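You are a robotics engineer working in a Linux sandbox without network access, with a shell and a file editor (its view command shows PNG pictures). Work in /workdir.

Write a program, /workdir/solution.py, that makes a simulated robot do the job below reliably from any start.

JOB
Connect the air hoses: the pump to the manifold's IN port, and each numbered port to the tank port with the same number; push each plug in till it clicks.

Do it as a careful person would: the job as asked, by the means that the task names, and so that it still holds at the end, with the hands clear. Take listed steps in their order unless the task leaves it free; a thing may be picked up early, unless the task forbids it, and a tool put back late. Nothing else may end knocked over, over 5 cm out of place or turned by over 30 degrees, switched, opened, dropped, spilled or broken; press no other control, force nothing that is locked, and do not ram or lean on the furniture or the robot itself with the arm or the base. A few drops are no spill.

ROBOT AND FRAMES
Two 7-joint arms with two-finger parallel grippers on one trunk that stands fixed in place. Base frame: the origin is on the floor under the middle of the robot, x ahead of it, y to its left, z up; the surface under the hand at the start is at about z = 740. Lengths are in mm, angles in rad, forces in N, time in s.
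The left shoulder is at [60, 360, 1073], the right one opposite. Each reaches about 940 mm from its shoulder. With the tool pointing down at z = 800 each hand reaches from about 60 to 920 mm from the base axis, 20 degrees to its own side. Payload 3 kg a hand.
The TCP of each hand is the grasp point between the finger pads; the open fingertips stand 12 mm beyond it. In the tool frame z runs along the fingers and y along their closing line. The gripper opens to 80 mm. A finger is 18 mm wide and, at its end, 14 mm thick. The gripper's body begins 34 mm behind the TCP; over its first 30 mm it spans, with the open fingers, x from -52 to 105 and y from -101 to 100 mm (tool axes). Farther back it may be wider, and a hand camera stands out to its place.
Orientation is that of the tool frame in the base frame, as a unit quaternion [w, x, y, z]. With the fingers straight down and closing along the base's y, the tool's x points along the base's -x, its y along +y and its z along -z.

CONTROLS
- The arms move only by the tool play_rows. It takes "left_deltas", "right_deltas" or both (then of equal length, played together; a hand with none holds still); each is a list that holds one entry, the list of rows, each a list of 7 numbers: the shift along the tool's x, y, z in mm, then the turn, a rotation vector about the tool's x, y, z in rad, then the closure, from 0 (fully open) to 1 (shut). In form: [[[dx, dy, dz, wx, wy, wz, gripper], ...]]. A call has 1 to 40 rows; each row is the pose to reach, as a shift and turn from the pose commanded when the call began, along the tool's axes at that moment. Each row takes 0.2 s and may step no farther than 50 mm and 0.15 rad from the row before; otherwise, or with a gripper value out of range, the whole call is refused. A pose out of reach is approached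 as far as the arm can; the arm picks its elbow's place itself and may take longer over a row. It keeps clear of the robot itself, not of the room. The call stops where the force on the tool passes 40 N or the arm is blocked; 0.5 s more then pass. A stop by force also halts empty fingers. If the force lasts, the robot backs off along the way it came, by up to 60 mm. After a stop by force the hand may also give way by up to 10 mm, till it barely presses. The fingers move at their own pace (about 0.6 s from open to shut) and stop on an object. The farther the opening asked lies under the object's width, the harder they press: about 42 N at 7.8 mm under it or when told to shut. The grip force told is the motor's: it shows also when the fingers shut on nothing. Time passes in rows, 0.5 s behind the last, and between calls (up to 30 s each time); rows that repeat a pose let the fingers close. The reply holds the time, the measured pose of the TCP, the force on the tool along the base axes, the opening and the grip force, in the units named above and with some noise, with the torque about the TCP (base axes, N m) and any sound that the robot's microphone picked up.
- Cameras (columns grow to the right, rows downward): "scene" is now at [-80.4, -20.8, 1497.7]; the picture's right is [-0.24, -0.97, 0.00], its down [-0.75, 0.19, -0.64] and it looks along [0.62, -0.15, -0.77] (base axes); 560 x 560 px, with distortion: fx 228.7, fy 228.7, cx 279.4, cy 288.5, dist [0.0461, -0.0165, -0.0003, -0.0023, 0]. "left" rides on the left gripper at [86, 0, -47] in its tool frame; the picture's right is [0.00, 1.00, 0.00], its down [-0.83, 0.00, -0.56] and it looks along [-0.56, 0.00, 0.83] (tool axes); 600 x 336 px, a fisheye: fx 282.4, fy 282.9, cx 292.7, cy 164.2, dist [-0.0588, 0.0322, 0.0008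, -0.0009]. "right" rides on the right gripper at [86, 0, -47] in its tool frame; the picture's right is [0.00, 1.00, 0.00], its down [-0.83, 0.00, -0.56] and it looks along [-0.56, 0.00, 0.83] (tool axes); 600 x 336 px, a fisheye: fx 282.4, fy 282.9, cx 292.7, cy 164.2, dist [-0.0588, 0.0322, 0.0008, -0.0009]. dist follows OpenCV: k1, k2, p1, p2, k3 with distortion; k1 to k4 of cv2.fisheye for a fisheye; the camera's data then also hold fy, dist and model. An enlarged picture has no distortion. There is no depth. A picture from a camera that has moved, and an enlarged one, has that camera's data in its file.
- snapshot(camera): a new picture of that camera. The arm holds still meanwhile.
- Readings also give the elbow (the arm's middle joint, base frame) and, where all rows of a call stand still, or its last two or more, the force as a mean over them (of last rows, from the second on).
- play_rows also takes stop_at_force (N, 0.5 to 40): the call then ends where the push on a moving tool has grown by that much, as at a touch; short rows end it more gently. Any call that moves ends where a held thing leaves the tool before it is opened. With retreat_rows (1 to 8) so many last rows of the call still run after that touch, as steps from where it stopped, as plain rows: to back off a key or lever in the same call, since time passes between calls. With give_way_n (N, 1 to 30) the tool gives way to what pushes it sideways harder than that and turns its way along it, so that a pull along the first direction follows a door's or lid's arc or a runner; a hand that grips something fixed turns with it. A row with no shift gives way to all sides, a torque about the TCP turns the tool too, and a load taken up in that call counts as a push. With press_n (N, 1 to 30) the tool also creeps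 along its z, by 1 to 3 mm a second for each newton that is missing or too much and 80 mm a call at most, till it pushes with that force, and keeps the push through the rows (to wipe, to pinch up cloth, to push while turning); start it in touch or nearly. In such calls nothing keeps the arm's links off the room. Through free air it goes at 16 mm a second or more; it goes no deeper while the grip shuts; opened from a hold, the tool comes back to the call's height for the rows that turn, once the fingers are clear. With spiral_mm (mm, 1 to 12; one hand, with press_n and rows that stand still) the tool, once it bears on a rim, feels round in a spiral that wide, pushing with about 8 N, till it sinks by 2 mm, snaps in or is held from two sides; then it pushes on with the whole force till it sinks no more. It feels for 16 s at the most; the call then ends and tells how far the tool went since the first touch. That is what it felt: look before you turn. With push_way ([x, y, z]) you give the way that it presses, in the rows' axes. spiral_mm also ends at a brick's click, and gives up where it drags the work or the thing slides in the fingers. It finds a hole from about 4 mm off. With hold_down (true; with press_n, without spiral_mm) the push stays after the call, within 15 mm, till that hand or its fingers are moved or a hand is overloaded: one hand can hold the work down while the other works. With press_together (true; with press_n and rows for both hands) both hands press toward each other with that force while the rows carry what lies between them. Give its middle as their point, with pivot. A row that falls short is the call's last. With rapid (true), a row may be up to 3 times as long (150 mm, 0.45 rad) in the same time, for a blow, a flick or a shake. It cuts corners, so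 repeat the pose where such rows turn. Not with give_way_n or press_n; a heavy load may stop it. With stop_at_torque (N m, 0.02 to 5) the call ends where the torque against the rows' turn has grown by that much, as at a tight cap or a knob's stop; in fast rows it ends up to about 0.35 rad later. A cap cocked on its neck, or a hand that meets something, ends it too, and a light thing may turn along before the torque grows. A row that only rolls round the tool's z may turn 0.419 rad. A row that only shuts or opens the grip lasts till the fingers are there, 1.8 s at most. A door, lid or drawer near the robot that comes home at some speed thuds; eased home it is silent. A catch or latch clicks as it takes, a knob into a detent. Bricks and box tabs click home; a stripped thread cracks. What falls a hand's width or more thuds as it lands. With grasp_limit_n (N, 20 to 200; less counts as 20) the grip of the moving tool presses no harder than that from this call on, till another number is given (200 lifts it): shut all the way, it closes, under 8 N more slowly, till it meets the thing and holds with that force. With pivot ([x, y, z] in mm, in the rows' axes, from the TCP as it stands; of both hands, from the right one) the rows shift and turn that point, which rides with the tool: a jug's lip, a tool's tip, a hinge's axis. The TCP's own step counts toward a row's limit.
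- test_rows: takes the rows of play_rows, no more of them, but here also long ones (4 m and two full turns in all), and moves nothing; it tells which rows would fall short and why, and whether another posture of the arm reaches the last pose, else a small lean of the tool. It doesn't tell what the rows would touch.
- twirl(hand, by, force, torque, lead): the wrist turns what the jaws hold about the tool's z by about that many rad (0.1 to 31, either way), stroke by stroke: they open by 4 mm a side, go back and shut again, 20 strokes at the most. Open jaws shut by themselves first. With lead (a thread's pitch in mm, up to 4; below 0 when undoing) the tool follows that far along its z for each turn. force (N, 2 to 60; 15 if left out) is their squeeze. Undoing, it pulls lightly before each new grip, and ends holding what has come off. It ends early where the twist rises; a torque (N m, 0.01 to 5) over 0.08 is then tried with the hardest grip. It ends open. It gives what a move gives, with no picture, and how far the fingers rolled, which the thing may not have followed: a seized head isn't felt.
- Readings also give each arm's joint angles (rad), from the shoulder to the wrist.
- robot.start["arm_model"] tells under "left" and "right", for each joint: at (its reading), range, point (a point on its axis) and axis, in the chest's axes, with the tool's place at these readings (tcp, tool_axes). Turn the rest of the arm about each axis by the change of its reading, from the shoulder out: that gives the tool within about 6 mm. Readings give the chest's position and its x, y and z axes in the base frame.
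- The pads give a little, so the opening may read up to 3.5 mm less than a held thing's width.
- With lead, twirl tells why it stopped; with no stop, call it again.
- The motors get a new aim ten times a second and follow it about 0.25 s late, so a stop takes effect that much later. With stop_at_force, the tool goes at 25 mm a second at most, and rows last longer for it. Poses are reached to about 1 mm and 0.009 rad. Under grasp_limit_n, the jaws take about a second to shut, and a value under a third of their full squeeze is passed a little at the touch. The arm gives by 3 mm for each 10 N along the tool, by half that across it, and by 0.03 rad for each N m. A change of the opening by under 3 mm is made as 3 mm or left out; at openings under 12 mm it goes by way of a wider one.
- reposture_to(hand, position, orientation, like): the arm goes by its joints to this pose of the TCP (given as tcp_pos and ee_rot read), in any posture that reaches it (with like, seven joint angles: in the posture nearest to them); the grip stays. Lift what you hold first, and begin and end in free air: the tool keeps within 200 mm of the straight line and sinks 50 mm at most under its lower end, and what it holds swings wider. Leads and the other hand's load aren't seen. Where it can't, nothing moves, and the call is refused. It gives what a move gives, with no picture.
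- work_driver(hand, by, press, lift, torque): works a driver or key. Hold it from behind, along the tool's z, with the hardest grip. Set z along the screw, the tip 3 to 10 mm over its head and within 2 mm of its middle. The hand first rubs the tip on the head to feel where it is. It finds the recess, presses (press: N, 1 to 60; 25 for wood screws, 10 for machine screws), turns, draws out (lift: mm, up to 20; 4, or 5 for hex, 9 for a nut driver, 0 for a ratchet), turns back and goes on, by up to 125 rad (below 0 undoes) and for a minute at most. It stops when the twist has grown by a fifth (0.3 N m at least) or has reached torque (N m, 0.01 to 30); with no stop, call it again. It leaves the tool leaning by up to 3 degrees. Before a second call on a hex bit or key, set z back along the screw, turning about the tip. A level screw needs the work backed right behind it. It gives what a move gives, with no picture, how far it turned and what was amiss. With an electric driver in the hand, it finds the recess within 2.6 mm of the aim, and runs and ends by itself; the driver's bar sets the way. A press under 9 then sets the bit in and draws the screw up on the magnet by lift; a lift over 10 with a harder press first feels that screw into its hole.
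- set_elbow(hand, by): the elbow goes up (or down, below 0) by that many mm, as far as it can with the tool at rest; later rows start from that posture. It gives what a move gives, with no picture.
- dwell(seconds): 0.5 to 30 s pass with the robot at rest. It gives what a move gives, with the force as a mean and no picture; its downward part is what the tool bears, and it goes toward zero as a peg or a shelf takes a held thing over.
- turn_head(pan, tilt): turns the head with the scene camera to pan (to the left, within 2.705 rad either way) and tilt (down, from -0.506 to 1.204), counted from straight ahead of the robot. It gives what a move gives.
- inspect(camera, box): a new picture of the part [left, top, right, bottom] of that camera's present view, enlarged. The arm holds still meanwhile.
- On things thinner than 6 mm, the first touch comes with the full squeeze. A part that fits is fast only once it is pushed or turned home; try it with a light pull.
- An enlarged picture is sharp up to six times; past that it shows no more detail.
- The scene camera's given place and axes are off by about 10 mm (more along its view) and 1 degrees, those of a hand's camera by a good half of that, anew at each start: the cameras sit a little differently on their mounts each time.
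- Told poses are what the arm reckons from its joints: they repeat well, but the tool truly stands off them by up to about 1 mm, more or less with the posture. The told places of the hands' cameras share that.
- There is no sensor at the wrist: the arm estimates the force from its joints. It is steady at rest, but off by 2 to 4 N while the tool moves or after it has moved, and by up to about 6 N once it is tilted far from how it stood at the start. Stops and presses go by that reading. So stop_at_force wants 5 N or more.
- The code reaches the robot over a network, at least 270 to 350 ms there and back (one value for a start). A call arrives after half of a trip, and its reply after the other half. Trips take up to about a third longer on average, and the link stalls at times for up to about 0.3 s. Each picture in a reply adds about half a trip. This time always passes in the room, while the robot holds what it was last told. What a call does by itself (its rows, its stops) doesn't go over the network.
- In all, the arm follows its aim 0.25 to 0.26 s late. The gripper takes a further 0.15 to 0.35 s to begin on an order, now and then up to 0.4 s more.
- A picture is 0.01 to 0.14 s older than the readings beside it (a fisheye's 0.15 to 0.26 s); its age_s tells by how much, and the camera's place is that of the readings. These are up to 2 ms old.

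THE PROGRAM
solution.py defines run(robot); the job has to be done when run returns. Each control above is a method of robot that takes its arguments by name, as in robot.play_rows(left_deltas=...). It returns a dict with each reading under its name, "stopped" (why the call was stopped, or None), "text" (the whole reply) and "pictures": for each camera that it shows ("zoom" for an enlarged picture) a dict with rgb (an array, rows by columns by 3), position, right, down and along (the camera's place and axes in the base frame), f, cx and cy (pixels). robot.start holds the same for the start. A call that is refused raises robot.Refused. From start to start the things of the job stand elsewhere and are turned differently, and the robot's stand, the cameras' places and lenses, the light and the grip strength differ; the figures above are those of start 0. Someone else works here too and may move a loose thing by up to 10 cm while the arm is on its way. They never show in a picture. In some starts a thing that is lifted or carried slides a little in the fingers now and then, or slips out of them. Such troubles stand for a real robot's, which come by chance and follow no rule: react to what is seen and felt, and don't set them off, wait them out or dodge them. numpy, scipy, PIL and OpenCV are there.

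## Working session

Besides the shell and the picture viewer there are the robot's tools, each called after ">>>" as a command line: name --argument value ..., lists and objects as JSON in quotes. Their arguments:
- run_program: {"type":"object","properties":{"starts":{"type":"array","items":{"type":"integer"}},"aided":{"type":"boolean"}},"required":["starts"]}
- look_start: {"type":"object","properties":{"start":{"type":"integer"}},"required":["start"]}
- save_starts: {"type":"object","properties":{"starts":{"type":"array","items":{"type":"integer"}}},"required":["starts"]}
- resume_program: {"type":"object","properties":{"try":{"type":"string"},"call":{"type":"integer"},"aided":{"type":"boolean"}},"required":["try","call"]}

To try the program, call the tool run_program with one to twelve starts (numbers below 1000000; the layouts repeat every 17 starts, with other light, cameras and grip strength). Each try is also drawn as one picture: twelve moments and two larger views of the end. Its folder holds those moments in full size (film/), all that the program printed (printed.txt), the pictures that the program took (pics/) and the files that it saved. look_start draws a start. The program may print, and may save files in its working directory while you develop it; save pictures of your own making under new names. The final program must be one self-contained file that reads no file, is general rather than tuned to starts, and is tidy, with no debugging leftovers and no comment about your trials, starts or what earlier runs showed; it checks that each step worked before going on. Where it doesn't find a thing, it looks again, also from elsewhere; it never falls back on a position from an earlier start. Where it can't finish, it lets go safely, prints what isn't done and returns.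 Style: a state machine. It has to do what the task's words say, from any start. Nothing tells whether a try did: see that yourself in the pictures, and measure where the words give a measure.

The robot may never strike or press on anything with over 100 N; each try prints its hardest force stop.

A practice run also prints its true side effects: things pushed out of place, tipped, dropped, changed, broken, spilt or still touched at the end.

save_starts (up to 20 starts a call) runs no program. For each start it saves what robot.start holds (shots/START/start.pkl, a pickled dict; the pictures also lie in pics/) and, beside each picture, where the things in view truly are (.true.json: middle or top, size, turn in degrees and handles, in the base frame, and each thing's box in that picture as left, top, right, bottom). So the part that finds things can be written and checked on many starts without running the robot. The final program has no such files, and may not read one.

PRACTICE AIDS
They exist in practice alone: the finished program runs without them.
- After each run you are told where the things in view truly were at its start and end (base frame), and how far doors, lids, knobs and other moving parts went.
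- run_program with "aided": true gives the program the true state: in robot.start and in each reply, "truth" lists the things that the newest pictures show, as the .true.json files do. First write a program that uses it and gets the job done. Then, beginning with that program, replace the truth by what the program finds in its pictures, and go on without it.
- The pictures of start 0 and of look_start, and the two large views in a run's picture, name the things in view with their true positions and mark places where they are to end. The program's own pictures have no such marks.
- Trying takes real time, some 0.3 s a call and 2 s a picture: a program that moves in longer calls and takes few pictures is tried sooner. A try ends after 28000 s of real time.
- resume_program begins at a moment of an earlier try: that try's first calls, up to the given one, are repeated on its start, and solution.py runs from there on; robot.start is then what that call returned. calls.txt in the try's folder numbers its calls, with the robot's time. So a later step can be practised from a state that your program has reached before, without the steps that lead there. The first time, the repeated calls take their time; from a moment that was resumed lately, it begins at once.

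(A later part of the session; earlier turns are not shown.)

```bash
cd /workdir; for s in 38; do grep -E -A40 '>> push' runs/044_start$s/log.txt | grep -E '^>> push|^      [0-9]|!!|STOP' | cut -c1-150 | head -120; done
```

```text
>> push 111 217.4 manifold -44.0 0.3 4.55 [ 0.2 -0.9 -1.4] [ 0.3  0.1 -1.2] 11.8
      6.75 [ 5.4 -0.5 -1.3] [-5.5 -0.8  3.2] [[774.0, -239.0, -89.0]] [96] [-0.1  0.2] 
      8.95 [ 5.9 -0.6 -1.5] [-8.5 -0.4  4.4] [[775.0, -239.0, -89.0]] [96] [-0.1  0.2] 
      10.66 [ 7.6 -1.  -1.5] [-8.4 -0.8  3.5] [[776.0, -239.0, -89.0]] [97] [-0.1  0.2] 
      11.95 [ 9.  -1.3 -1.6] [-10.3  -1.4   3.5] [[777.0, -239.0, -88.0]] [96] [-0.1  0.2] 
      13.15 [10.  -1.3 -1.5] [-8.  -1.2  2.4] [[777.0, -239.0, -88.0]] [96] [-0.1  0.2] 
      14.35 [11.2 -1.5 -1.5] [-12.6  -3.    5.6] [[778.0, -239.0, -88.0]] [97] [-0.1  0.2] 
      15.55 [12.6 -1.7 -1.5] [-10.5   0.    4.1] [[779.0, -239.0, -88.0]] [97] [-0.1  0.2] 
      16.75 [13.4 -1.7 -1.6] [-12.6  -3.1   5.8] [[779.0, -239.0, -88.0]] [97] [-0.1  0.2] 
      17.95 [15.2 -1.8 -1.6] [-8.2 -2.7  2.8] [[781.0, -239.0, -87.0]] [97] [-0.   0.2] 
      19.15 [15.7 -1.8 -1.6] [-12.   -2.7   1.2] [[781.0, -239.0, -87.0]] [97] [-0.   0.2] 
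      20.35 [16.4 -1.8 -1.8] [-13.1  -3.8   4.6] [[781.0, -239.0, -87.0]] [97] [-0.   0.2] 
      21.55 [17.4 -1.8 -1.7] [-12.3  -2.6   2.7] [[782.0, -239.0, -87.0]] [97] [-0.   0.2] 
      22.75 [18.5 -1.9 -2. ] [-12.6  -2.3   6.2] [[782.0, -239.0, -87.0]] [97] [-0.   0.2] 
      23.95 [19.7 -2.1 -1.8] [-12.5  -3.2   5.5] [[783.0, -238.0, -87.0]] [97] [-0.   0.2] 
      25.15 [21.8 -2.  -2.1] [-8.  -2.8  2.6] [[784.0, -238.0, -87.0]] [96] [-0.   0.2] 
      26.35 [23.2 -2.  -1.8] [-9.9 -2.4  3.9] [[785.0, -238.0, -86.0]] [96] [-0.   0.2] 
!! Trouble('the plug did not click') [ 732.7 -284.3  787.4    0.     0.3   -0.    11.8] [-9.9 -2.4  3.9] [ 0.2  0.7 -0.1  1.9 -0.   0.2  0.1]
      23.35 [23.5 -2.  -1.6] [-0.3 -2.   2.3] [[785.0, -238.0, -86.0]] [96] [-0.   0.2] 
      20.35 [22.4 -1.8 -1.5] [ 8.7 -4.1  1.8] [[785.0, -238.0, -86.0]] [95] [-0.   0.2] 
      17.35 [19.8 -1.9 -1.6] [ 8.1 -4.3  1.1] [[783.0, -238.0, -87.0]] [95] [-0.   0.2] 
      14.35 [16.4 -1.5 -1.5] [ 7.7 -3.   1.7] [[781.0, -238.0, -87.0]] [95] [0.  0.2] 
      11.35 [13.2 -1.3 -1.8] [ 7.7 -2.1  0.3] [[780.0, -239.0, -88.0]] [96] [0.  0.2] 
      8.35 [ 9.5 -1.  -2.2] [ 8.3 -1.8 -0.3] [[778.0, -239.0, -89.0]] [96] [0.  0.2] 
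      5.35 [ 5.1 -0.1 -1.7] [ 3.9  0.4 -0.5] [[778.0, -239.0, -89.0]] [96] [0.  0.2] 
      2.35 [ 2.4 -0.5 -2.2] [ 0.7 -1.2 -1. ] [[778.0, -239.0, -89.0]] [96] [0.  0.2] 
      7.5 [ 4.2 -0.  -1.9] [-8.1 -3.2 -1.2] [[778.0, -239.0, -89.0]] [93] [-0.1 -0.2] 
>> push 177 396.7 manifold -44.0 0.4 4.24 [ 0.5 -0.8 -1.8] [ 0.3 -0.8 -0.9] 11.8
      6.44 [ 5.1 -0.8 -1.2] [-4.5 -0.6  4.2] [[778.0, -239.0, -89.0]] [93] [-0.1  0. ] 
      8.64 [ 5.6 -0.8 -1.5] [-10.8  -2.    4.1] [[779.0, -239.0, -89.0]] [95] [-0.1  0. ] 
      10.43 [ 6.7 -0.7 -1.8] [-10.1  -3.1   1.8] [[779.0, -239.0, -89.0]] [95] [-0.1  0. ] 
      11.77 [ 8.2 -1.1 -2. ] [-9.  -2.3  3.2] [[780.0, -239.0, -89.0]] [95] [-0.1  0. ] 
      12.97 [ 9.7 -0.9 -1.9] [-10.1  -1.2   3.3] [[781.0, -239.0, -88.0]] [96] [-0.1  0. ] 
      14.17 [11.  -1.2 -1.9] [-9.8 -0.8  1.6] [[781.0, -239.0, -88.0]] [95] [-0.1  0.1] 
      15.37 [12.1 -1.1 -2.1] [-13.7  -2.5   4.5] [[782.0, -239.0, -88.0]] [95] [-0.1  0.1] 
      16.57 [13.6 -1.2 -2. ] [-7.6 -2.5  3.8] [[783.0, -239.0, -88.0]] [95] [-0.   0.1] 
      17.77 [14.7 -1.3 -1.9] [-9.7 -2.3  4.1] [[783.0, -239.0, -88.0]] [95] [-0.   0.1] 
      18.97 [17.6 -1.6 -1.5] [-5.  -2.4  2.1] [[785.0, -239.0, -87.0]] [95] [-0.   0.1] 
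      20.17 [18.1 -1.5 -1.7] [-5.8 -2.3  3. ] [[785.0, -239.0, -87.0]] [95] [-0.   0.1] heard: snap
      7.5 [ 5.2  0.5 -0.3] [-4.4 -0.8 -0.3] [[782.0, 86.0, -89.0]] [90] [0.  0.4] 
>> push 224 502.5 left tank 42.0 0.58 5.17 [ 0.2  0.6 -1.3] [-1.5 -1.5  0.6] 12.0
      7.37 [6.6 2.2 2.2] [-1.2 -2.1  3.9] [[783.0, 87.0, -91.0]] [87] [0.  0.4] 
      9.48 [8.  3.5 2.8] [-1.4  1.2  3. ] [[784.0, 88.0, -92.0]] [86] [0.  0.4] 
      11.06 [8.9 4.1 2.6] [-4.9  0.7  4.4] [[784.0, 88.0, -92.0]] [86] [0.  0.4] 
      12.26 [10.2  4.6  2.4] [-0.7  3.9 -0.4] [[784.0, 88.0, -92.0]] [87] [0.  0.4] 
      13.46 [10.8  4.7  1.9] [-5.9  1.4  3.5] [[785.0, 88.0, -93.0]] [88] [0.1 0.4] 
      14.66 [11.8  5.1  1.9] [-4.   0.8  2.5] [[785.0, 88.0, -93.0]] [88] [0.1 0.4] 
      15.86 [12.6  5.1  1.6] [-7.3  0.8  1.8] [[786.0, 88.0, -93.0]] [88] [0.1 0.4] 
      17.06 [13.6  5.1  1.6] [-7.4  1.5  1.7] [[786.0, 88.0, -93.0]] [88] [0.1 0.4] 
      18.26 [15.   5.6  1.3] [-6.9  4.8  3.5] [[786.0, 88.0, -93.0]] [88] [0.  0.4] 
      19.46 [16.2  5.6  1.4] [-1.6  4.1  1.6] [[787.0, 88.0, -94.0]] [89] [0.1 0.4] 
      20.66 [17.5  5.8  1.5] [-7.9  3.   3. ] [[787.0, 88.0, -94.0]] [89] [0.1 0.4] heard: snap
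      7.5 [ 4.5 -0.5 -1.5] [-5.5 -2.1 -2.6] [[791.0, -465.0, -89.0]] [93] [-0.1 -0.2] 
>> push 269 606.3 right tank -42.0 0.58 4.63 [ 0.2 -1.3 -1.3] [ 1.3 -1.6 -0.9] 12.0
      6.83 [ 4.7 -1.3 -0.9] [-5.6 -0.6  3.9] [[791.0, -465.0, -89.0]] [95] [-0.1 -0.2] 
      9.03 [ 5.4 -1.2 -1.2] [-8.6 -1.6  1.8] [[791.0, -465.0, -89.0]] [96] [-0.1 -0.2] 
      10.72 [ 6.8 -1.7 -1.4] [-8.  -2.   1.5] [[791.0, -465.0, -88.0]] [97] [-0.1 -0.2] 
      11.99 [ 8.4 -2.  -1.4] [-10.   -0.7   2.4] [[792.0, -466.0, -88.0]] [97] [-0.2 -0.2] 
      13.19 [ 9.  -2.1 -1.3] [-9.3 -5.   2.5] [[793.0, -466.0, -88.0]] [97] [-0.2 -0.2] 
      14.39 [10.6 -2.9 -1.5] [-9.7 -2.6  0.6] [[794.0, -466.0, -87.0]] [97] [-0.2 -0.2] 
      15.59 [11.1 -2.8 -1.6] [-10.3  -1.7   2. ] [[794.0, -466.0, -87.0]] [97] [-0.2 -0.2] 
      16.79 [12.4 -3.  -1.4] [-9.6 -1.2  2.6] [[794.0, -466.0, -87.0]] [97] [-0.2 -0.2] 
      17.99 [13.8 -3.4 -1.3] [-11.   -2.5   1.9] [[795.0, -466.0, -86.0]] [97] [-0.2 -0.2] 
      19.19 [15.1 -3.5 -1.1] [-10.7  -5.2   4.7] [[796.0, -466.0, -86.0]] [96] [-0.3 -0.1] 
      20.39 [16.  -3.5 -1.1] [-12.8  -2.3   2. ] [[796.0, -466.0, -86.0]] [95] [-0.3 -0.1] 
      21.59 [17.2 -3.6 -0.8] [-10.7  -3.2   3.9] [[797.0, -466.0, -86.0]] [94] [-0.3 -0.1] 
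      22.79 [18.6 -3.5 -0.7] [-10.7  -4.2   4.7] [[797.0, -465.0, -86.0]] [94] [-0.3 -0.1] heard: snap
      7.5 [ 5.1  0.8 -0.7] [-5.9 -2.4  1.6] [[788.0, -239.0, -87.0]] [92] [ 0.1 -0.2] 
>> push 319 722.5 manifold 0.0 0.1 5.22 [ 0.1 -0.6 -1.2] [ 1.  -0.2  0.5] 11.8
      7.42 [ 5.5 -0.2 -0.6] [-6.3  1.4  2.6] [[788.0, -239.0, -87.0]] [94] [0.1 0.5] 
      9.51 [ 6.6 -0.2 -0.8] [-8.7 -1.9  2.5] [[788.0, -239.0, -87.0]] [94] [0.1 0.5] 
      11.09 [ 7.9  0.  -1.3] [-11.1  -2.3   2.2] [[788.0, -238.0, -87.0]] [95] [0.1 0.5] 
      12.29 [ 9.1  0.1 -1.3] [-9.5 -1.7  2.8] [[789.0, -238.0, -87.0]] [95] [0.1 0.6] 
      13.49 [10.4  0.1 -1.4] [-8.4 -1.8  2.1] [[789.0, -238.0, -87.0]] [95] [0.1 0.6] 
      14.69 [11.5  0.2 -1.2] [-12.2  -2.9   3.5] [[789.0, -238.0, -87.0]] [95] [0.1 0.6] 
      15.89 [12.9  0.3 -1.3] [-11.6  -2.    3.6] [[790.0, -238.0, -87.0]] [95] [0.1 0.6] heard: snap
      7.5 [ 4.5  0.5 -2.3] [-6.2 -1.6 -2.2] [] [93] [-0.1 -0.2] 
>> push 362 811.4 manifold 44.0 0.1 4.53 [ 0.1  0.1 -1.3] [ 2.  -0.4  1.2] 11.8
      6.73 [ 5.2 -0.2 -0.5] [-6.6 -1.8  4.2] [] [95] [-0.   0.6] 
      8.93 [ 6.1  0.1 -0.8] [-10.8  -2.2   3.1] [] [95] [-0.   0.6] 
      10.65 [ 7.5  0.1 -1.5] [-11.8  -1.6   4.1] [] [96] [-0.   0.6] 
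      11.94 [10.9  1.  -1.4] [-4.1 -2.1 -0.9] [[794.0, -238.0, -88.0]] [96] [-0.   0.6] 
      13.14 [11.3  1.  -1.3] [-4.8 -1.7 -1.6] [[794.0, -238.0, -89.0]] [95] [-0.   0.6] 
      14.34 [12.   1.2 -1.4] [-10.4  -0.1   0.1] [[794.0, -237.0, -89.0]] [95] [-0.   0.6] 
      15.54 [13.4  1.6 -1.4] [-8.9 -0.1 -1. ] [[795.0, -237.0, -89.0]] [95] [-0.   0.6] 
      16.74 [14.9  1.7 -1.4] [-7.7 -0.1  0.8] [[796.0, -237.0, -89.0]] [95] [-0.   0.6] 
      17.94 [15.6  1.9 -1.4] [-8.5  1.5  0.4] [[796.0, -237.0, -89.0]] [95] [-0.   0.6] 
      19.14 [16.6  2.1 -1.8] [-9.4 -0.6 -0.1] [[797.0, -237.0, -89.0]] [95] [-0.   0.6] 
      20.34 [17.6  2.  -1.8] [-8.5  1.7  0.8] [[797.0, -237.0, -90.0]] [95] [-0.   0.6] 
      21.54 [19.9  2.2 -1.3] [-7.6  1.3  0.8] [[799.0, -237.0, -90.0]] [95] [-0.   0.6] 
      22.74 [20.4  2.2 -1.2] [-7.7  4.   0.6] [[800.0, -237.0, -90.0]] [95] [-0.   0.6] 
      23.94 [21.9  2.4 -1.4] [-6.6  1.9  0.6] [[801.0, -238.0, -91.0]] [95] [-0.   0.6] 
      25.14 [23.   2.4 -1.2] [-9.4  1.8  1.2] [[801.0, -238.0, -91.0]] [94] [-0.   0.6] 
      26.34 [24.2  2.6 -1.1] [-9.2  1.5  0.6] [[802.0, -238.0, -91.0]] [94] [-0.   0.6] 
!! Trouble('the plug did not click') [ 746.9 -194.   788.1    0.1    0.1   -0.    11.5] [-9.2  1.5  0.6] [ 0.3  0.8 -0.   1.6 -0.   0.6  0.2]
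      23.34 [23.9  2.3 -1.1] [-1.2  6.3  1. ] [[802.0, -238.0, -91.0]] [94] [-0.   0.6] 
      20.34 [21.7  1.8 -0.6] [ 4.4  5.9 -0.6] [[802.0, -238.0, -91.0]] [94] [-0.   0.6] 
      17.34 [17.1  1.3 -0.9] [ 2.1 -1.4 -0.8] [[802.0, -238.0, -91.0]] [94] [-0.   0.6] 
      14.34 [14.9  0.4 -0.8] [ 0.9 -0.8 -1.3] [[802.0, -238.0, -91.0]] [94] [-0.   0.6] 
      11.34 [11.4  0.7 -0.5] [1.4 0.  0.1] [] [94] [-0.   0.6] 
      8.34 [ 8.1  0.9 -0.4] [2.6 1.1 1.6] [] [94] [-0.   0.6] 
      5.34 [ 5.5  0.1 -0.1] [2.1 1.3 0.7] [] [94] [-0.   0.6] 
      2.34 [ 2.5  0.4 -0.8] [ 1.  -0.8  1.5] [] [94] [-0.   0.5] 
      7.5 [ 4.8 -0.2 -1.6] [-6.1 -2.5  0.2] [[802.0, -238.0, -91.0]] [92] [ 0.  -0.1] 
>> push 426 988.1 manifold 44.0 0.3 4.88 [-0.2 -0.8 -1.2] [ 1.2 -0.1  0.5] 11.9
      7.08 [ 5.3 -0.5 -0.4] [-6.1 -0.2  2.8] [[802.0, -238.0, -91.0]] [96] [-0.   0.3] 
      9.26 [ 6.3 -0.7 -1. ] [-6.7  0.7  2.9] [[803.0, -238.0, -91.0]] [99] [-0.   0.3] 
      10.9 [ 7.6 -0.6 -0.9] [-9.4 -0.9  4.2] [[803.0, -238.0, -91.0]] [101] [-0.   0.3] 
      12.12 [ 9.3 -0.3 -1.3] [-9.3 -0.6  1.8] [[804.0, -238.0, -91.0]] [102] [-0.   0.3] 
      13.32 [10.3 -0.4 -1. ] [-8.3  0.2 -0.2] [[804.0, -238.0, -91.0]] [102] [-0.   0.3] 
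      14.52 [11.  -0.2 -1.2] [-8.   0.4  2.6] [[804.0, -238.0, -91.0]] [103] [0.  0.3] 
      15.72 [12.2 -0.  -1.6] [-8.6  0.2  2.4] [[805.0, -238.0, -92.0]] [104] [0.  0.3] 
      16.92 [13.4  0.  -1.2] [-8.5  3.1  3.9] [[806.0, -238.0, -92.0]] [104] [0.  0.3] 
      18.12 [14.3  0.3 -1.6] [-9.4 -0.2  4.5] [[807.0, -238.0, -92.0]] [104] [0.  0.3] 
      19.32 [16.3  0.7 -1.4] [-7.4  1.   2.2] [[808.0, -238.0, -93.0]] [105] [0.  0.3] 
      20.52 [18.1  1.2 -1.4] [-2.7  3.5  1.6] [[810.0, -238.0, -93.0]] [105] [0.  0.3] 
      21.72 [19.6  1.3 -1.5] [-5.   4.   2.2] [[811.0, -238.0, -94.0]] [105] [0.  0.3] 
   STOP 439 stopped in row 15 (right hand): the force on the tool passed its limit at 40 N (the readings are from after the stop); the commanded pose 
!! Trouble('stopped in row 15 (right hand): the force on the tool passed its limit at 40 N (the readings are from after the stop); the commanded pose 
      19.92 [19.4 -0.4 -1.6] [ 1.7 -4.9  2. ] [[812.0, -240.0, -94.0]] [105] [0.  0.3] 
```

```bash
cd /workdir; ls; ls src tmp/src_038; wc -l src/* tmp/src_038/*; cat mk.sh
```

```text
mk.sh
pics
runs
shots
solution.py
src
start0
tmp
src:
a_base.py
b_rings.py
c_plugs.py
d_room.py
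e_job.py
z_debug.py

tmp/src_038:
a_base.py
b_rings.py
c_plugs.py
d_room.py
e_job.py
z_debug.py
   240 src/a_base.py
    89 src/b_rings.py
   199 src/c_plugs.py
   203 src/d_room.py
   600 src/e_job.py
    63 src/z_debug.py
   240 tmp/src_038/a_base.py
    89 tmp/src_038/b_rings.py
   199 tmp/src_038/c_plugs.py
   203 tmp/src_038/d_room.py
   580 tmp/src_038/e_job.py
    64 tmp/src_038/z_debug.py
  2769 total
#!/bin/bash
cd /workdir; if [ "$1" = final ]; then cat src/[a-y]_*.py > solution.py; else cat src/[a-z]_*.py > solution.py; fi; python3 -m pyflakes solution.py 2>/dev/null; python3 -c "import ast;ast.parse(open('solution.py').read())"
```

```bash
cd /workdir; cat tmp/src_038/e_job.py
```

```text
# ---------------------------------------------------------------- the job

REST = {'left': pose((450, 400, 1050), gap=26), 'right': pose((650, -200, 1050), gap=26)}
REST_JOINTS = {'left': (-0.09, -0.45, 0, 2.59, 0, 1, -0.09), 'right': (0.26, 0.21, 0, 1.85, 0, 1.08, 0.26)}
# The hand holds a plug level with its fingers tilted forward, so that it stays clear of the devices.
GRIP_TILT, GRIP_SPOT, GRIP_GAP, WIDE_GAP = 0.58, -10.5, 26., 60.
FINGER_DROP = 15.3
HELD_NOSE = axes(pose((0, 0, 0), 0, GRIP_TILT)).T @ (NOSE - GRIP_SPOT, 0, BARREL - FINGER_DROP)
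SEATED = NOSE - SHOULDER
TWIST = 0.11
PUSH_JOINTS = (0, 0.7, 0, 2.1, 0, 0, 0)
MOST_TROUBLES, MOST_STEPS = 25, 250


def cube(centre, half):
    return centre + half * np.concatenate([np.eye(3), -np.eye(3)])


class Job:
    """A state machine: each state is a method that returns the next one."""

    def __init__(self, robot):
        self.robot, self.body = robot, Body(robot)
        self.room, self.links = None, []
        self.loose, self.hoses, self.mate, self.top = [], [], None, None
        self.plug = self.port = self.entered = self.aside = None
        self.grip = self.nose = self.tilt = self.depth = self.lag = None
        self.troubles = self.spreads = self.misses = 0
        self.tried_picks, self.tried_holds = [], []

    def run(self):
        state = self.find_devices
        for _ in range(MOST_STEPS):
            try:
                state = state()
            except Exception as trouble:
                print(f'{state.__name__}: {trouble}')
                self.troubles += 1
                state = self.recover
            if state is None:
                return
            if self.troubles > MOST_TROUBLES:
                break
        self.give_up()

    # ------------------------------------------------------------ moving and looking

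    def move(self, paths, **options):
        why = self.body.play(paths, **options)
        if why:
            raise Trouble(why)

    def way(self, start, goal):
        path = self.room.route(start, goal)
        if path is None:
            raise Trouble('the hand has no free way')
        return path

    def travel(self, goals, **options):
        """Takes the hands to their goals by ways that are clear."""
        body = self.body
        self.move({hand: self.way(body.aim[hand], goal) for hand, goal in goals.items()}, **options)
        for hand, goal in goals.items():
            if not body.arrived(hand):
                raised = changed(goal, z=max(goal[2], TRAVEL_HEIGHT + 60))
                self.move({hand: [changed(body.now[hand], z=raised[2], gap=goal[6])]})
                body.reposture(hand, raised, body.arms[hand].posture(raised, body.joints[hand])[0])
                self.move({hand: [goal]}, **options)
            if not body.arrived(hand):
                body.aim[hand] = changed(body.now[hand], gap=goal[6])
                raise Trouble(f'the {hand} hand fell short of its goal')

    def reaches(self, hand, goal):
        """Whether the hand has room at this goal and the arm gets there."""
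        path = self.room.clearance(goal) >= 4 and self.room.route(self.body.aim[hand], goal)
        if not path:
            return False
        states = self.body.steps({hand: path}, 200, 0.6)[:, 0]
        return 'fall short' not in self.robot.test_rows(**{hand + '_deltas': [self.body.rows(hand, states)]})['text']

    def settle(self, goal):
        """Brings the right hand's measured place close to the goal, and to rest."""
        for _ in range(3):
            miss = goal[:3] - self.body.now['right'][:3]
            self.move({'right': [changed(self.body.aim['right'], 0.8 * miss)] * 2})
            if norm(goal[:3] - self.body.now['right'][:3]) < 0.35:
                break

    def park(self):
        """Takes the hands and the elbows out of the scene camera's view."""
        goals = {hand: REST[hand] for hand in HANDS if norm(self.body.aim[hand][:6] - REST[hand][:6]) > 0.01}
        if goals and self.room:
            self.travel(goals)
        elif goals:
            self.move({hand: [goal] for hand, goal in goals.items()})
        for hand in HANDS:
            if abs(self.body.joints[hand] - REST_JOINTS[hand]).max() > 0.35:
                self.body.reposture(hand, REST[hand], REST_JOINTS[hand])

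    def scene_views(self, low, high):
        """Three enlarged pictures that cover this part of the table."""
        xs = np.clip([low[0], high[0]], 280, None)
        edges = np.linspace(low[1], high[1], 4)
        return [self.body.look('scene', [(x, y, TABLE + 10) for x in xs for y in (a, b)])
                for a, b in zip(edges, edges[1:])]

    def viewpoint(self, target, yaw, tilt, roll, distance):
        """The right hand's state with its camera on the target; it keeps farther off where it has no room."""
        place, turn = self.body.mount['right']
        state = pose((0, 0, 0), yaw, tilt, roll, GRIP_GAP)
        for distance in distance + np.arange(0, 200, 20):
            state[:3] = target - axes(state) @ (place + turn[:, 2] * distance)
            if self.room.clearance(state) > 18 and state[2] > TABLE + 50:
                break
        return state

    def look_from(self, target, yaw, tilt, roll, distance, size):
        state = self.viewpoint(target, yaw, tilt, roll, distance)
        self.travel({'right': state})
        self.move({'right': [state]})
        return self.body.look('right', cube(target, size))

    # ------------------------------------------------------------ finding the devices

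    def find_devices(self):
        self.park()
        self.robot.turn_head(pan=0.12 * (0, 1, -1)[self.troubles % 3], tilt=0.85)
        self.body.lens['scene'] = self.robot.snapshot(camera='scene')['pictures']['scene']
        self.body.mend = {camera: np.zeros(6) for camera in self.body.mend}
        wider = 100 * min(self.troubles, 2)
        low, high = (480 - wider, -700 - wider), (1000 + wider, 280 + wider)
        devices, links = recognise(find_rings(self.scene_views(low, high), low, high, 0.))
        self.room = Room(devices)
        self.calibrate_hand_camera(devices[0])
        self.calibrate_scene_camera(devices)
        self.room, self.links = Room(devices), links
        return self.survey

    def calibrate_hand_camera(self, manifold):
        """Looks at the manifold's rings from several sides; solves for the camera's mounting and their place."""
        def misfit(x):
            errors = [sight_error(view, x[:6], x[6:9] + port.offset * across(x[9]), sight * x[10], 0.3)
                      for view, port, sight in sightings]
            return np.r_[np.ravel(errors), x[:3] / 30, x[3:6] * 20, [x[8] - PORT_HEIGHT] * 20]

        view, window = self.look_from(manifold.centre, manifold.yaw, 0, 0, 290, 170), (90, 190, 0)
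        row = even_row(find_rings([view], manifold.centre - window, manifold.centre + window, manifold.yaw))
        manifold.settle([(port, ring.spot) for port, ring in zip(manifold.ports, row)], manifold.yaw)
        sightings = []
        for turn, tilt, roll, distance in ((0, 0.58, 0, 190), (0, 0, 0, 240), (0.7, 0.3, 0, 250),
                                           (0, 0.45, 0.6, 220), (0, 0.45, -0.6, 220), (-0.7, 0.3, 0, 250)):
            target = manifold.centre - 15 * heading(manifold.yaw)
            view = self.look_from(target, manifold.yaw + turn, tilt, roll, distance, 120)
            rings = rings_on_face(view, manifold.centre, manifold.yaw, 115, 25)
            pairs = [(port, ring) for port in manifold.ports for ring in rings if norm(ring - port.point) < 20]
            if pairs:
                sightings += [(view, port, (ring - view.place) @ view.axes) for port, ring in pairs]
                guess = np.r_[np.zeros(6), manifold.centre, manifold.yaw, 1]
                fit = least_squares(misfit, guess, loss='soft_l1', f_scale=0.3)
                self.body.mend['right'] = fit.x[:6]
                manifold.centre, manifold.yaw = np.r_[fit.x[6:8], PORT_HEIGHT], fit.x[9]
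        if len(sightings) < 20 or np.std(fit.fun) > 1:
            raise Trouble('the views of the manifold disagree')

    def calibrate_scene_camera(self, devices):
        """Mends the scene camera's mounting so that it sees the manifold where the hand found it."""
        def misfit(mend):
            errors = [sight_error(port.ring.view, mend, port.point, port.ring.sight, 0.02) for port in devices[0].ports]
            return np.r_[np.ravel(errors) / 0.3, mend[:3] / (10, 10, 25), mend[3:] / 0.017]

        fit = least_squares(misfit, np.zeros(6), x_scale=[1, 1, 1, 0.001, 0.001, 0.001])
        if norm(fit.fun) > 10:
            raise Trouble('the cameras disagree on the manifold\'s place')
        self.body.mend['scene'] = fit.x
        for device in devices[1:]:
            for port in device.ports:
                view = View(port.ring.view.data, fit.x)
                port.ring = Ring(view, view.place + view.axes @ port.ring.sight, port.ring.yaw)
            device.settle([(port, port.ring.spot) for port in device.ports], device.ports[0].ring.yaw)

    # ------------------------------------------------------------ taking stock

    def survey(self):
        """Looks at the whole work and picks the next step."""
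        room = self.room
        self.park()
        corners = room.point([[-110], [470]], [room.span[0] - 110, room.span[1] + 70], TABLE).reshape(-1, 3)
        low, high = corners.min(0), corners.max(0)
        views = self.scene_views(low, high)
        if not room.mat_edge:
            room.find_mat(views[1])
        rings = find_rings(views, (high[0] - 250, low[1]), high, room.yaw)
        empty = []
        for device in room.devices:
            for port, ring in device.find_again(rings):
                port.clicked = False
                empty.append(port)
                rings.remove(ring)
        undone = [link for link in self.links if not all(port.clicked for port in link)]
        if not undone:
            print('all five hoses are connected, and each plug has clicked')
            return None
        if self.misses % 2:
            sides = np.linspace(room.span[0] + 120, room.span[1] - 100, 3)
            views = [self.look_from(room.point(220, side, TABLE), room.yaw, -0.3, 0, 420, 260) for side in sides]
        begun = [link for link in undone if any(port.clicked for port in link)]
        link = (begun or undone)[0]
        anchor = next((port for port in link if port.clicked), None)
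        expected = 2 * len(undone) - len(begun)
        self.top = TopView(views, low, high, room.ground)
        self.sort_hoses(anchor, expected)
        self.port = next(port for port in link if not port.clicked)
        if self.port is self.entered and self.port not in empty and len(self.loose) < expected:
            return self.take_at_port
        self.plug = self.mate if anchor else self.hoses[0][0] if self.hoses else None
        if self.plug is None:
            self.misses += 1
            raise Trouble('the next plug is not in sight')
        self.misses = 0
        return self.spread if self.crowded() else self.pick

    def sort_hoses(self, anchor, expected):
        """Pairs the loose plugs into hoses, rearmost first, and finds the one whose other end is in `anchor`."""
        room, top = self.room, self.top
        tails = {port: port.along(TAIL - SHOULDER) for device in room.devices for port in device.ports if port.clicked}
        shadows = {port: top.shadows(tail) for port, tail in tails.items()}
        plugs = top.plugs(lambda spot: room.front(np.r_[spot, 0]) > 0
                          and all(norm(spot - shadow[:, :2]).min() > 15 for shadow in shadows.values()))
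        self.loose = plugs = plugs[:expected]
        ends = [plug.tail for plug in plugs] + ([shadows[anchor][top.best_view(tails[anchor])]] if anchor else [])
        score = np.zeros((len(ends), len(ends)))
        for i, plug in enumerate(plugs):
            plug.course, j = top.trace(plug.tail, plug.yaw + np.pi, ends)
            if j not in (None, i):
                score[i, j] += 1 if abs(4 * len(plug.course) - HOSE_LENGTH) < 60 else 0.3
        for hose in self.hoses:
            moved = np.array([[norm(plug.centre - old.centre) for plug in plugs] for old in hose])
            if plugs and moved.min(1).max() < 15:
                score[tuple(moved.argmin(1))] += 1.5
        score += score.T
        free, pairs = set(range(len(ends))), []
        for i, j in sorted(np.argwhere(score >= 1).tolist(), key=lambda pair: -score[tuple(pair)]):
            if i != j and {i, j} <= free:
                free -= {i, j}
                pairs.append((min(i, j), max(i, j)))
        if len(free) == 2 and len(plugs) == expected:
            pairs.append(sorted(free))
        for i, j in pairs:
            if j < len(plugs):
                plugs[i].far_end, plugs[j].far_end = ends[j], ends[i]
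            else:
                plugs[i].far_end = tails[anchor]
        self.mate = next((plugs[i] for i, j in pairs if j == len(plugs)), None)
        self.hoses = [sorted((plugs[i], plugs[j]), key=lambda plug: room.side(plug.centre))
                      for i, j in pairs if j < len(plugs)]
        self.hoses.sort(key=lambda hose: room.front(hose[0].centre + hose[1].centre - room.origin))

    # ------------------------------------------------------------ making room

    def crowded(self):
        """The frontmost hose that has yet to be drawn out to its lane, with that lane."""
        if any(port.clicked for link in self.links for port in link) or self.spreads > 8:
            return None
        lanes = self.room.mat_edge + np.array([-88, -28, 50, 105, 160])
        for hose, lane in list(zip(self.hoses, lanes))[::-1]:
            if min(self.room.front(plug.centre) for plug in hose) < lane - 22:
                return hose, lane
        return None

    def top_grip(self, hand, point, yaw):
        """A grip from straight above across something that runs along `yaw`, or None where there is no room."""
        yaws = self.room.yaw + wrap(yaw + np.array([0, np.pi]) - self.room.yaw)
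        for yaw in sorted(yaws, key=lambda yaw: -np.sin(yaw) * (point[1] - 90 if hand == 'left' else 1)):
            grip = pose(point, yaw, gap=GRIP_GAP)
            if self.reaches(hand, grip):
                return grip
        return None

    def spread(self):
        """Lays a hose in its lane, or rakes it forward where the hands have no room to take it."""
        room = self.room
        hose, lane = self.crowded()
        self.spreads += 1
        plugs = dict(zip(('right', 'left'), hose))
        grips = {hand: self.top_grip(hand, plug.handle, plug.yaw) for hand, plug in plugs.items()}
        if any(grip is None for grip in grips.values()):
            self.rake({hand: plug.course[min(20, len(plug.course) - 1)] for hand, plug in plugs.items()}, lane)
            return self.survey
        goals, shift = {}, (room.span[0] + 45 - room.side(grips['right'])) * (lane > room.mat_edge)
        for hand, plug in plugs.items():
< truncated lines 293-303 >
... grips.items()})
        paths = {}
        for hand, grip in grips.items():
            self.check_hold(hand, width)
            height = grip[2] + self.room.ground(goals[hand]) - self.room.ground(grip) + 1.5
            down = changed(goals[hand], z=height, gap=shut)
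            paths[hand] = self.way(changed(grip, gap=shut), changed(down, 8 * UP)) + self.letting_go(down)
        self.move(paths, step=30)

    @staticmethod
    def letting_go(down):
        """States that lay a thing down and open so wide that it cannot stay wedged between the fingers."""
        return [down] + [changed(down, rise * UP, gap=gap)
                         for rise, gap in ((0, GRIP_GAP), (14, GRIP_GAP), (14, WIDE_GAP), (60, WIDE_GAP))]

    def rake(self, spots, lane):
        """Sets open fingers behind a hose that lies close to the devices, and draws it forward."""
        room, starts, paths = self.room, {}, {}
        for hand, spot in spots.items():
            spot = np.r_[spot[:2], 0]
            start = pose(room.point(room.front(spot) - 17, room.side(spot), TABLE + 21.5), room.yaw, 0.48, gap=80)
            while room.clearance(start) < 3 and room.front(start) < room.front(spot) - 6:
                start = changed(start, -room.forward)
            end = changed(start, room.forward * (room.front(start) - lane + 7))
            starts[hand] = start
            paths[hand] = [end, changed(end, 4 * room.forward), changed(end, 4 * room.forward + 40 * UP)]
        self.travel({hand: changed(start, 15 * UP) for hand, start in starts.items()})
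        self.move({hand: [start] for hand, start in starts.items()}, step=4, stop_at_force=15)
        self.move(paths, step=12)

    def fingers_fit(self, top, point, yaw, plug, width=2 * BARREL):
        """Whether the fingers come down on bare ground on both sides of a grip on this plug or its hose."""
        beside = np.arange(width / 2 + 1.5, 29)
        along, side = np.meshgrid(np.arange(-9., 10), np.r_[-beside, beside])
        spots = point[:3] + along[..., None] * heading(yaw) + side[..., None] * across(yaw)
        others = [other.centre + s * heading(other.yaw) for other in self.loose
                  if norm(other.centre - plug.centre) > 11 for s in (-14, 0, 14)]
        clear_of_plugs = all(norm((spots - other)[..., :2]).min() > BARREL for other in others)
        return clear_of_plugs and np.sum(top.at(spots) > 0.5) < 12

    def bare_spot(self, plug):
        """A way for the plug to lie in which it can be picked up, with its hose neither taut nor much bent."""
        room, layer = self.room, self.top.elbow_room(plug, self.loose)
        front, side, yaw = (values.ravel() for values in np.meshgrid(
            np.arange(70., 430, 10), np.arange(room.span[0], room.span[1], 15), room.yaw + np.linspace(-2.2, 2.2, 17)))
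        spots, ways = room.point(front, side, TABLE), np.stack([np.cos(yaw), np.sin(yaw), 0 * yaw], -1)
        spare = np.min([self.top.at(spots + along * ways, layer) - needed
                        for along, needed in ((15, 12), (-10, 34), (-55, 10), (-85, 20), (-115, 20))]
                       + [abs(front - room.mat_edge) - 28], 0)
        reach = (spots - 60 * ways - plug.far_end) * (1, 1, 0)
        bend = np.arccos(np.clip(np.sum(reach * ways, 1) / norm(reach), -1, 1))
        shift = norm(spots - plug.centre)
        taut, slack = np.maximum([norm(reach) - 0.76 * HOSE_LENGTH, 0.55 * HOSE_LENGTH - norm(reach)], 0)
        cost = shift / 5 + 1000 * (shift < 40) + 10 * np.maximum(12 - spare, 0) + 100 * bend**2 + 20 * taut + slack
        goals = (Plug(spots[k], yaw[k]) for k in np.argsort(cost)[:600])
        for goal in islice((goal for goal in goals if room.clearance(self.plug_grip(goal)) > 20), 0, 60, 4):
            if self.reaches('right', self.plug_grip(goal)):
                return goal
        raise Trouble('there is no room to lay the plug down')

    def free_plug(self):
        """Moves a plug that cannot be picked up where it lies, by its barrel or else by its hose."""
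        room, plug = self.room, self.plug
        goal = self.bare_spot(plug)
        holds = [(plug.handle, plug.yaw, 0, 2 * BARREL)]
        for i in range(5, min(len(plug.course) - 2, 70), 4):
            spot, way = np.r_[plug.course[i], 0], plug.course[i - 2] - plug.course[i + 2]
            spot[2] = room.ground(spot) + 13
            holds.append((spot, np.arctan2(way[1], way[0]), 4 * i - TAIL, 2 * HOSE_RADIUS))
        for point, yaw, behind, width in holds:
            tried = any(norm(point - earlier) < 8 for earlier in self.tried_holds)
            if tried or not self.fingers_fit(self.top, point, yaw, plug, width):
                continue
            for hand in ('right', 'left'):
                grip = self.top_grip(hand, point, yaw)
                if grip is None:
                    continue
                place = goal.centre - behind * heading(goal.yaw) + 20 * UP
                down = pose(place, grip[3] + wrap(goal.yaw - yaw), gap=GRIP_GAP)
                if self.reaches(hand, down):
                    self.tried_holds.append(point)
                    self.carry({hand: grip}, {hand: down}, width)
                    return self.survey
        self.tried_holds = []
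        raise Trouble('neither the plug nor its hose can be gripped')

    def holds(self, hand, width=2 * BARREL):
        return width - 3.5 < self.body.now[hand][6] < width + 1

    def check_hold(self, hand='right', width=2 * BARREL):
        if not self.holds(hand, width):
            raise Trouble(f'the {hand} hand has lost its hold')

    # ------------------------------------------------------------ picking a plug up

    def plug_grip(self, plug):
        yaw = self.room.yaw + 1.1 + wrap(plug.yaw - self.room.yaw - 1.1)
        point = plug.centre + GRIP_SPOT * heading(yaw)
        return pose((*point[:2], self.room.ground(point) + FINGER_DROP + 1.5), yaw, GRIP_TILT, gap=GRIP_GAP)

    def look_closely(self, plug):
        """The plug as the right hand's camera sees it, and the ground round it."""
        yaw = self.plug_grip(plug)[3]
        for tilt in (-0.3, 0, 0.25):
            if self.reaches('right', self.viewpoint(plug.centre, yaw, tilt, 0, 150)):
                break
        view = self.look_from(plug.centre, yaw, tilt, 0, 150, 60)
        top = TopView([view], plug.centre - 80, plug.centre + 80, self.room.ground)
        near = [seen for seen in top.plugs() if norm(seen.centre - plug.centre) < 15]
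        if not near:
            raise Trouble('the plug is not where it was')
        return near[0], top

    def pick(self):
        room, body = self.room, self.body
        failures = sum(norm(self.plug.centre - tried) < 12 for tried in self.tried_picks)
        self.tried_picks.append(self.plug.centre)
        if failures % 3 == 2 or not self.reaches('right', self.plug_grip(self.plug)):
            return self.free_plug
        plug, top = self.look_closely(self.plug)
        self.grip = grip = self.plug_grip(plug)
        if not self.fingers_fit(top, grip, grip[3], plug):
            return self.free_plug
        self.travel({'right': changed(grip, 10 * UP)})
        self.settle(changed(grip, 10 * UP))
        if not body.play({'right': [changed(body.aim['right'], -17 * UP)]}, step=1.5, stop_at_force=5):
            raise Trouble('the fingers met no ground')
        ground = body.now['right'][2] - FINGER_DROP
        if ground > room.ground(plug.centre) + 2.5:
            self.move({'right': [changed(grip, 40 * UP)]})
            return self.free_plug
        self.move({'right': [changed(body.aim['right'], z=body.now['right'][2] - 0.3, gap=0)] * 3})
        self.check_hold()
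        now = body.now['right']
        nose = np.r_[plug.centre[:2], ground + BARREL] + NOSE * heading(plug.yaw)
        self.nose, self.tilt = (nose - now[:3]) @ axes(now) * (1, 0, 1), GRIP_TILT
        self.move({'right': [changed(now, 25 * UP - 15 * heading(now[3]), gap=0)]}, step=15)
        return self.sight_port

    def measure_hold(self):
        """Sees where the plug sits between the fingers."""
        now = self.body.now['right']
        way = heading(now[3])
        guess = now[:3] + axes(now) @ self.nose + (WAIST - NOSE) * way
        shift = find_barrel(self.body.look('right', cube(guess, 10)), guess, way) - guess
        shift += way * (np.clip(shift @ way, -3, 3) / 2 - shift @ way)
        self.nose = self.nose + shift @ axes(now)

    def level_plug(self):
        """Sees whether the plug has tipped between the fingers, and tilts the hand to make up for it."""
        now = self.body.now['right']
        way = heading(now[3])
        guess = now[:3] + axes(now) @ self.nose + (TAIL - NOSE) * way
        tail, pitch = find_pitch(self.body.look('right', cube(guess, 10)), guess, way)
        self.nose = (tail + (NOSE - TAIL) * (np.cos(pitch) * way + np.sin(pitch) * UP) - now[:3]) @ axes(now)
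        self.tilt = GRIP_TILT - min(pitch, 0.03 if len(self.port.device.ports) == 2 else 0.17)
        if pitch - (GRIP_TILT - self.tilt) > 0.07:
            raise Trouble('the plug has tipped in the fingers')

    # ------------------------------------------------------------ pushing it in

    def nose_at(self, point, roll=0.):
        """The hand's state with the plug's nose at this point, in line with the port."""
        state = pose(point, self.port.device.yaw, self.tilt, roll, gap=0)
        return changed(state, -axes(state) @ self.nose)

    def sight_port(self):
        """Brings the plug before the port, in a posture that twists well, and looks past it at the port."""
        port, body = self.port, self.body
        other = next(p for link in self.links if port in link for p in link if p is not port)
        self.aside = np.sign(self.room.side(other.point) - self.room.side(port.point)) * across(port.device.yaw)
        stand = self.nose_at(port.along(-15) + 50 * self.aside + 22 * UP)
        before = changed(stand, -75 * heading(stand[3]) + 15 * UP)
        self.travel({'right': changed(before, tilt=0.1)}, step=30)
        body.reposture('right', before, body.arms['right'].posture(before, PUSH_JOINTS)[0])
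        self.move({'right': [stand] * 2}, step=30)
        self.check_hold()
        view = body.look('right', cube(port.point, 25))
        rings = rings_on_face(view, port.point, port.device.yaw, 20, 20)
        if not rings:
            raise Trouble('the port is not where it was')
        port.device.centre = port.device.centre + rings[0] - port.point
        self.measure_hold()
        return self.line_up

    def line_up(self):
        """Levels the plug before the device's dark face, and sets its nose into the port."""
        port, body = self.port, self.body
        beside = port.along(-14) + 13 * self.aside
        self.move({'right': [self.nose_at(beside + 22 * UP), self.nose_at(beside - 2 * UP)]}, step=20)
        self.level_plug()
        self.move({'right': [self.nose_at(port.along(-8))]})
        self.settle(self.nose_at(port.along(-3)))
        self.lag = body.aim['right'][:3] - self.nose_at(port.along(-3))[:3]
        self.depth, self.entered, body.heard = 6., port, ''
        self.move({'right': [self.nose_at(port.along(self.depth) + self.lag)]}, step=1.5)
        return self.push

    def take_at_port(self):
        """Takes hold again of a plug that has stayed in its port without clicking."""
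        port = self.port
        self.nose, self.tilt, self.lag = HELD_NOSE, GRIP_TILT, np.zeros(3)
        grip = changed(self.nose_at(port.along(5)), gap=GRIP_GAP)
        above = changed(grip, 40 * UP - 30 * heading(grip[3]))
        self.travel({'right': changed(above, -60 * heading(grip[3]), tilt=0.1)})
        self.body.reposture('right', above, self.body.arms['right'].posture(above, PUSH_JOINTS)[0])
        self.move({'right': [changed(grip, 20 * UP), grip]}, step=5, stop_at_force=12)
        self.settle(grip)
        self.entered, self.body.heard = None, ''
        self.move({'right': [changed(self.body.aim['right'], gap=0)]})
        self.check_hold()
        self.depth = 5.
        return self.push

    def twist_to(self, depth):
        """Feeds the plug to this depth while twisting it to and fro, which takes the force out of the push."""
        start, self.depth = self.depth, depth
        self.move({'right': [self.nose_at(self.port.along(start + (depth - start) * share) + self.lag,
                                          TWIST * np.sin(4 * np.pi * share)) for share in np.arange(1, 17) / 16]})

    def push(self):
        """Pushes the plug on till it clicks, ever more slowly, so that the device stays where it is."""
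        while 'snap' not in self.body.heard:
            self.check_hold()
            if self.depth > SEATED + (11 if len(self.port.device.ports) == 1 else 17):
                raise Trouble('the plug did not click')
            self.twist_to(self.depth + np.interp(self.depth, (7, 14), (1.3, 0.45)))
        self.port.clicked, self.tried_picks = True, []
        return self.release

    def release(self):
        now = changed(self.body.now['right'], gap=0)
        self.nose = self.depth = None
        away = changed(now, 45 * UP - 15 * heading(now[3]), gap=GRIP_GAP)
        self.move({'right': [now, changed(now, gap=GRIP_GAP), away]}, step=20)
        return self.survey

    # ------------------------------------------------------------ when a step fails

    def put_back(self):
        """Draws the held plug away from the devices and lays it down where it was taken."""
        while self.depth is not None and self.depth > -3:
            self.twist_to(self.depth - 3)
        now, grip = changed(self.body.now['right'], gap=0), changed(self.grip, gap=0)
        self.move({'right': [now, changed(now, -heading(now[3]) * max(0, 70 - self.room.front(now)))]}, step=4)
        self.travel({'right': changed(grip, 12 * UP)}, step=30)
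        self.body.play({'right': [changed(grip, UP)]}, step=3, stop_at_force=8)

    def let_go(self):
        body = self.body
        try:
            if self.nose is not None and self.holds('right'):
                self.put_back()
        finally:
            self.nose = self.depth = None
        for hand in HANDS:
            if body.now[hand][2] < TRAVEL_HEIGHT + 100:
                body.play({hand: self.letting_go(changed(body.now[hand], gap=body.aim[hand][6]))}, step=20)

    def recover(self):
        self.let_go()
        return self.survey if self.links else self.find_devices

    def give_up(self):
        try:
            self.let_go()
            self.park()
        except Exception as trouble:
            print(f'the hands could not be parked: {trouble}')
        if not self.links:
            print('not done: the devices were not found, and no hose is connected')
        for a, b in self.links:
            if not (a.clicked and b.clicked):
                print(f'not done: the hose between the {a.device.name} and the {b.device.name}')


def run(robot):
    Job(robot).run()
```

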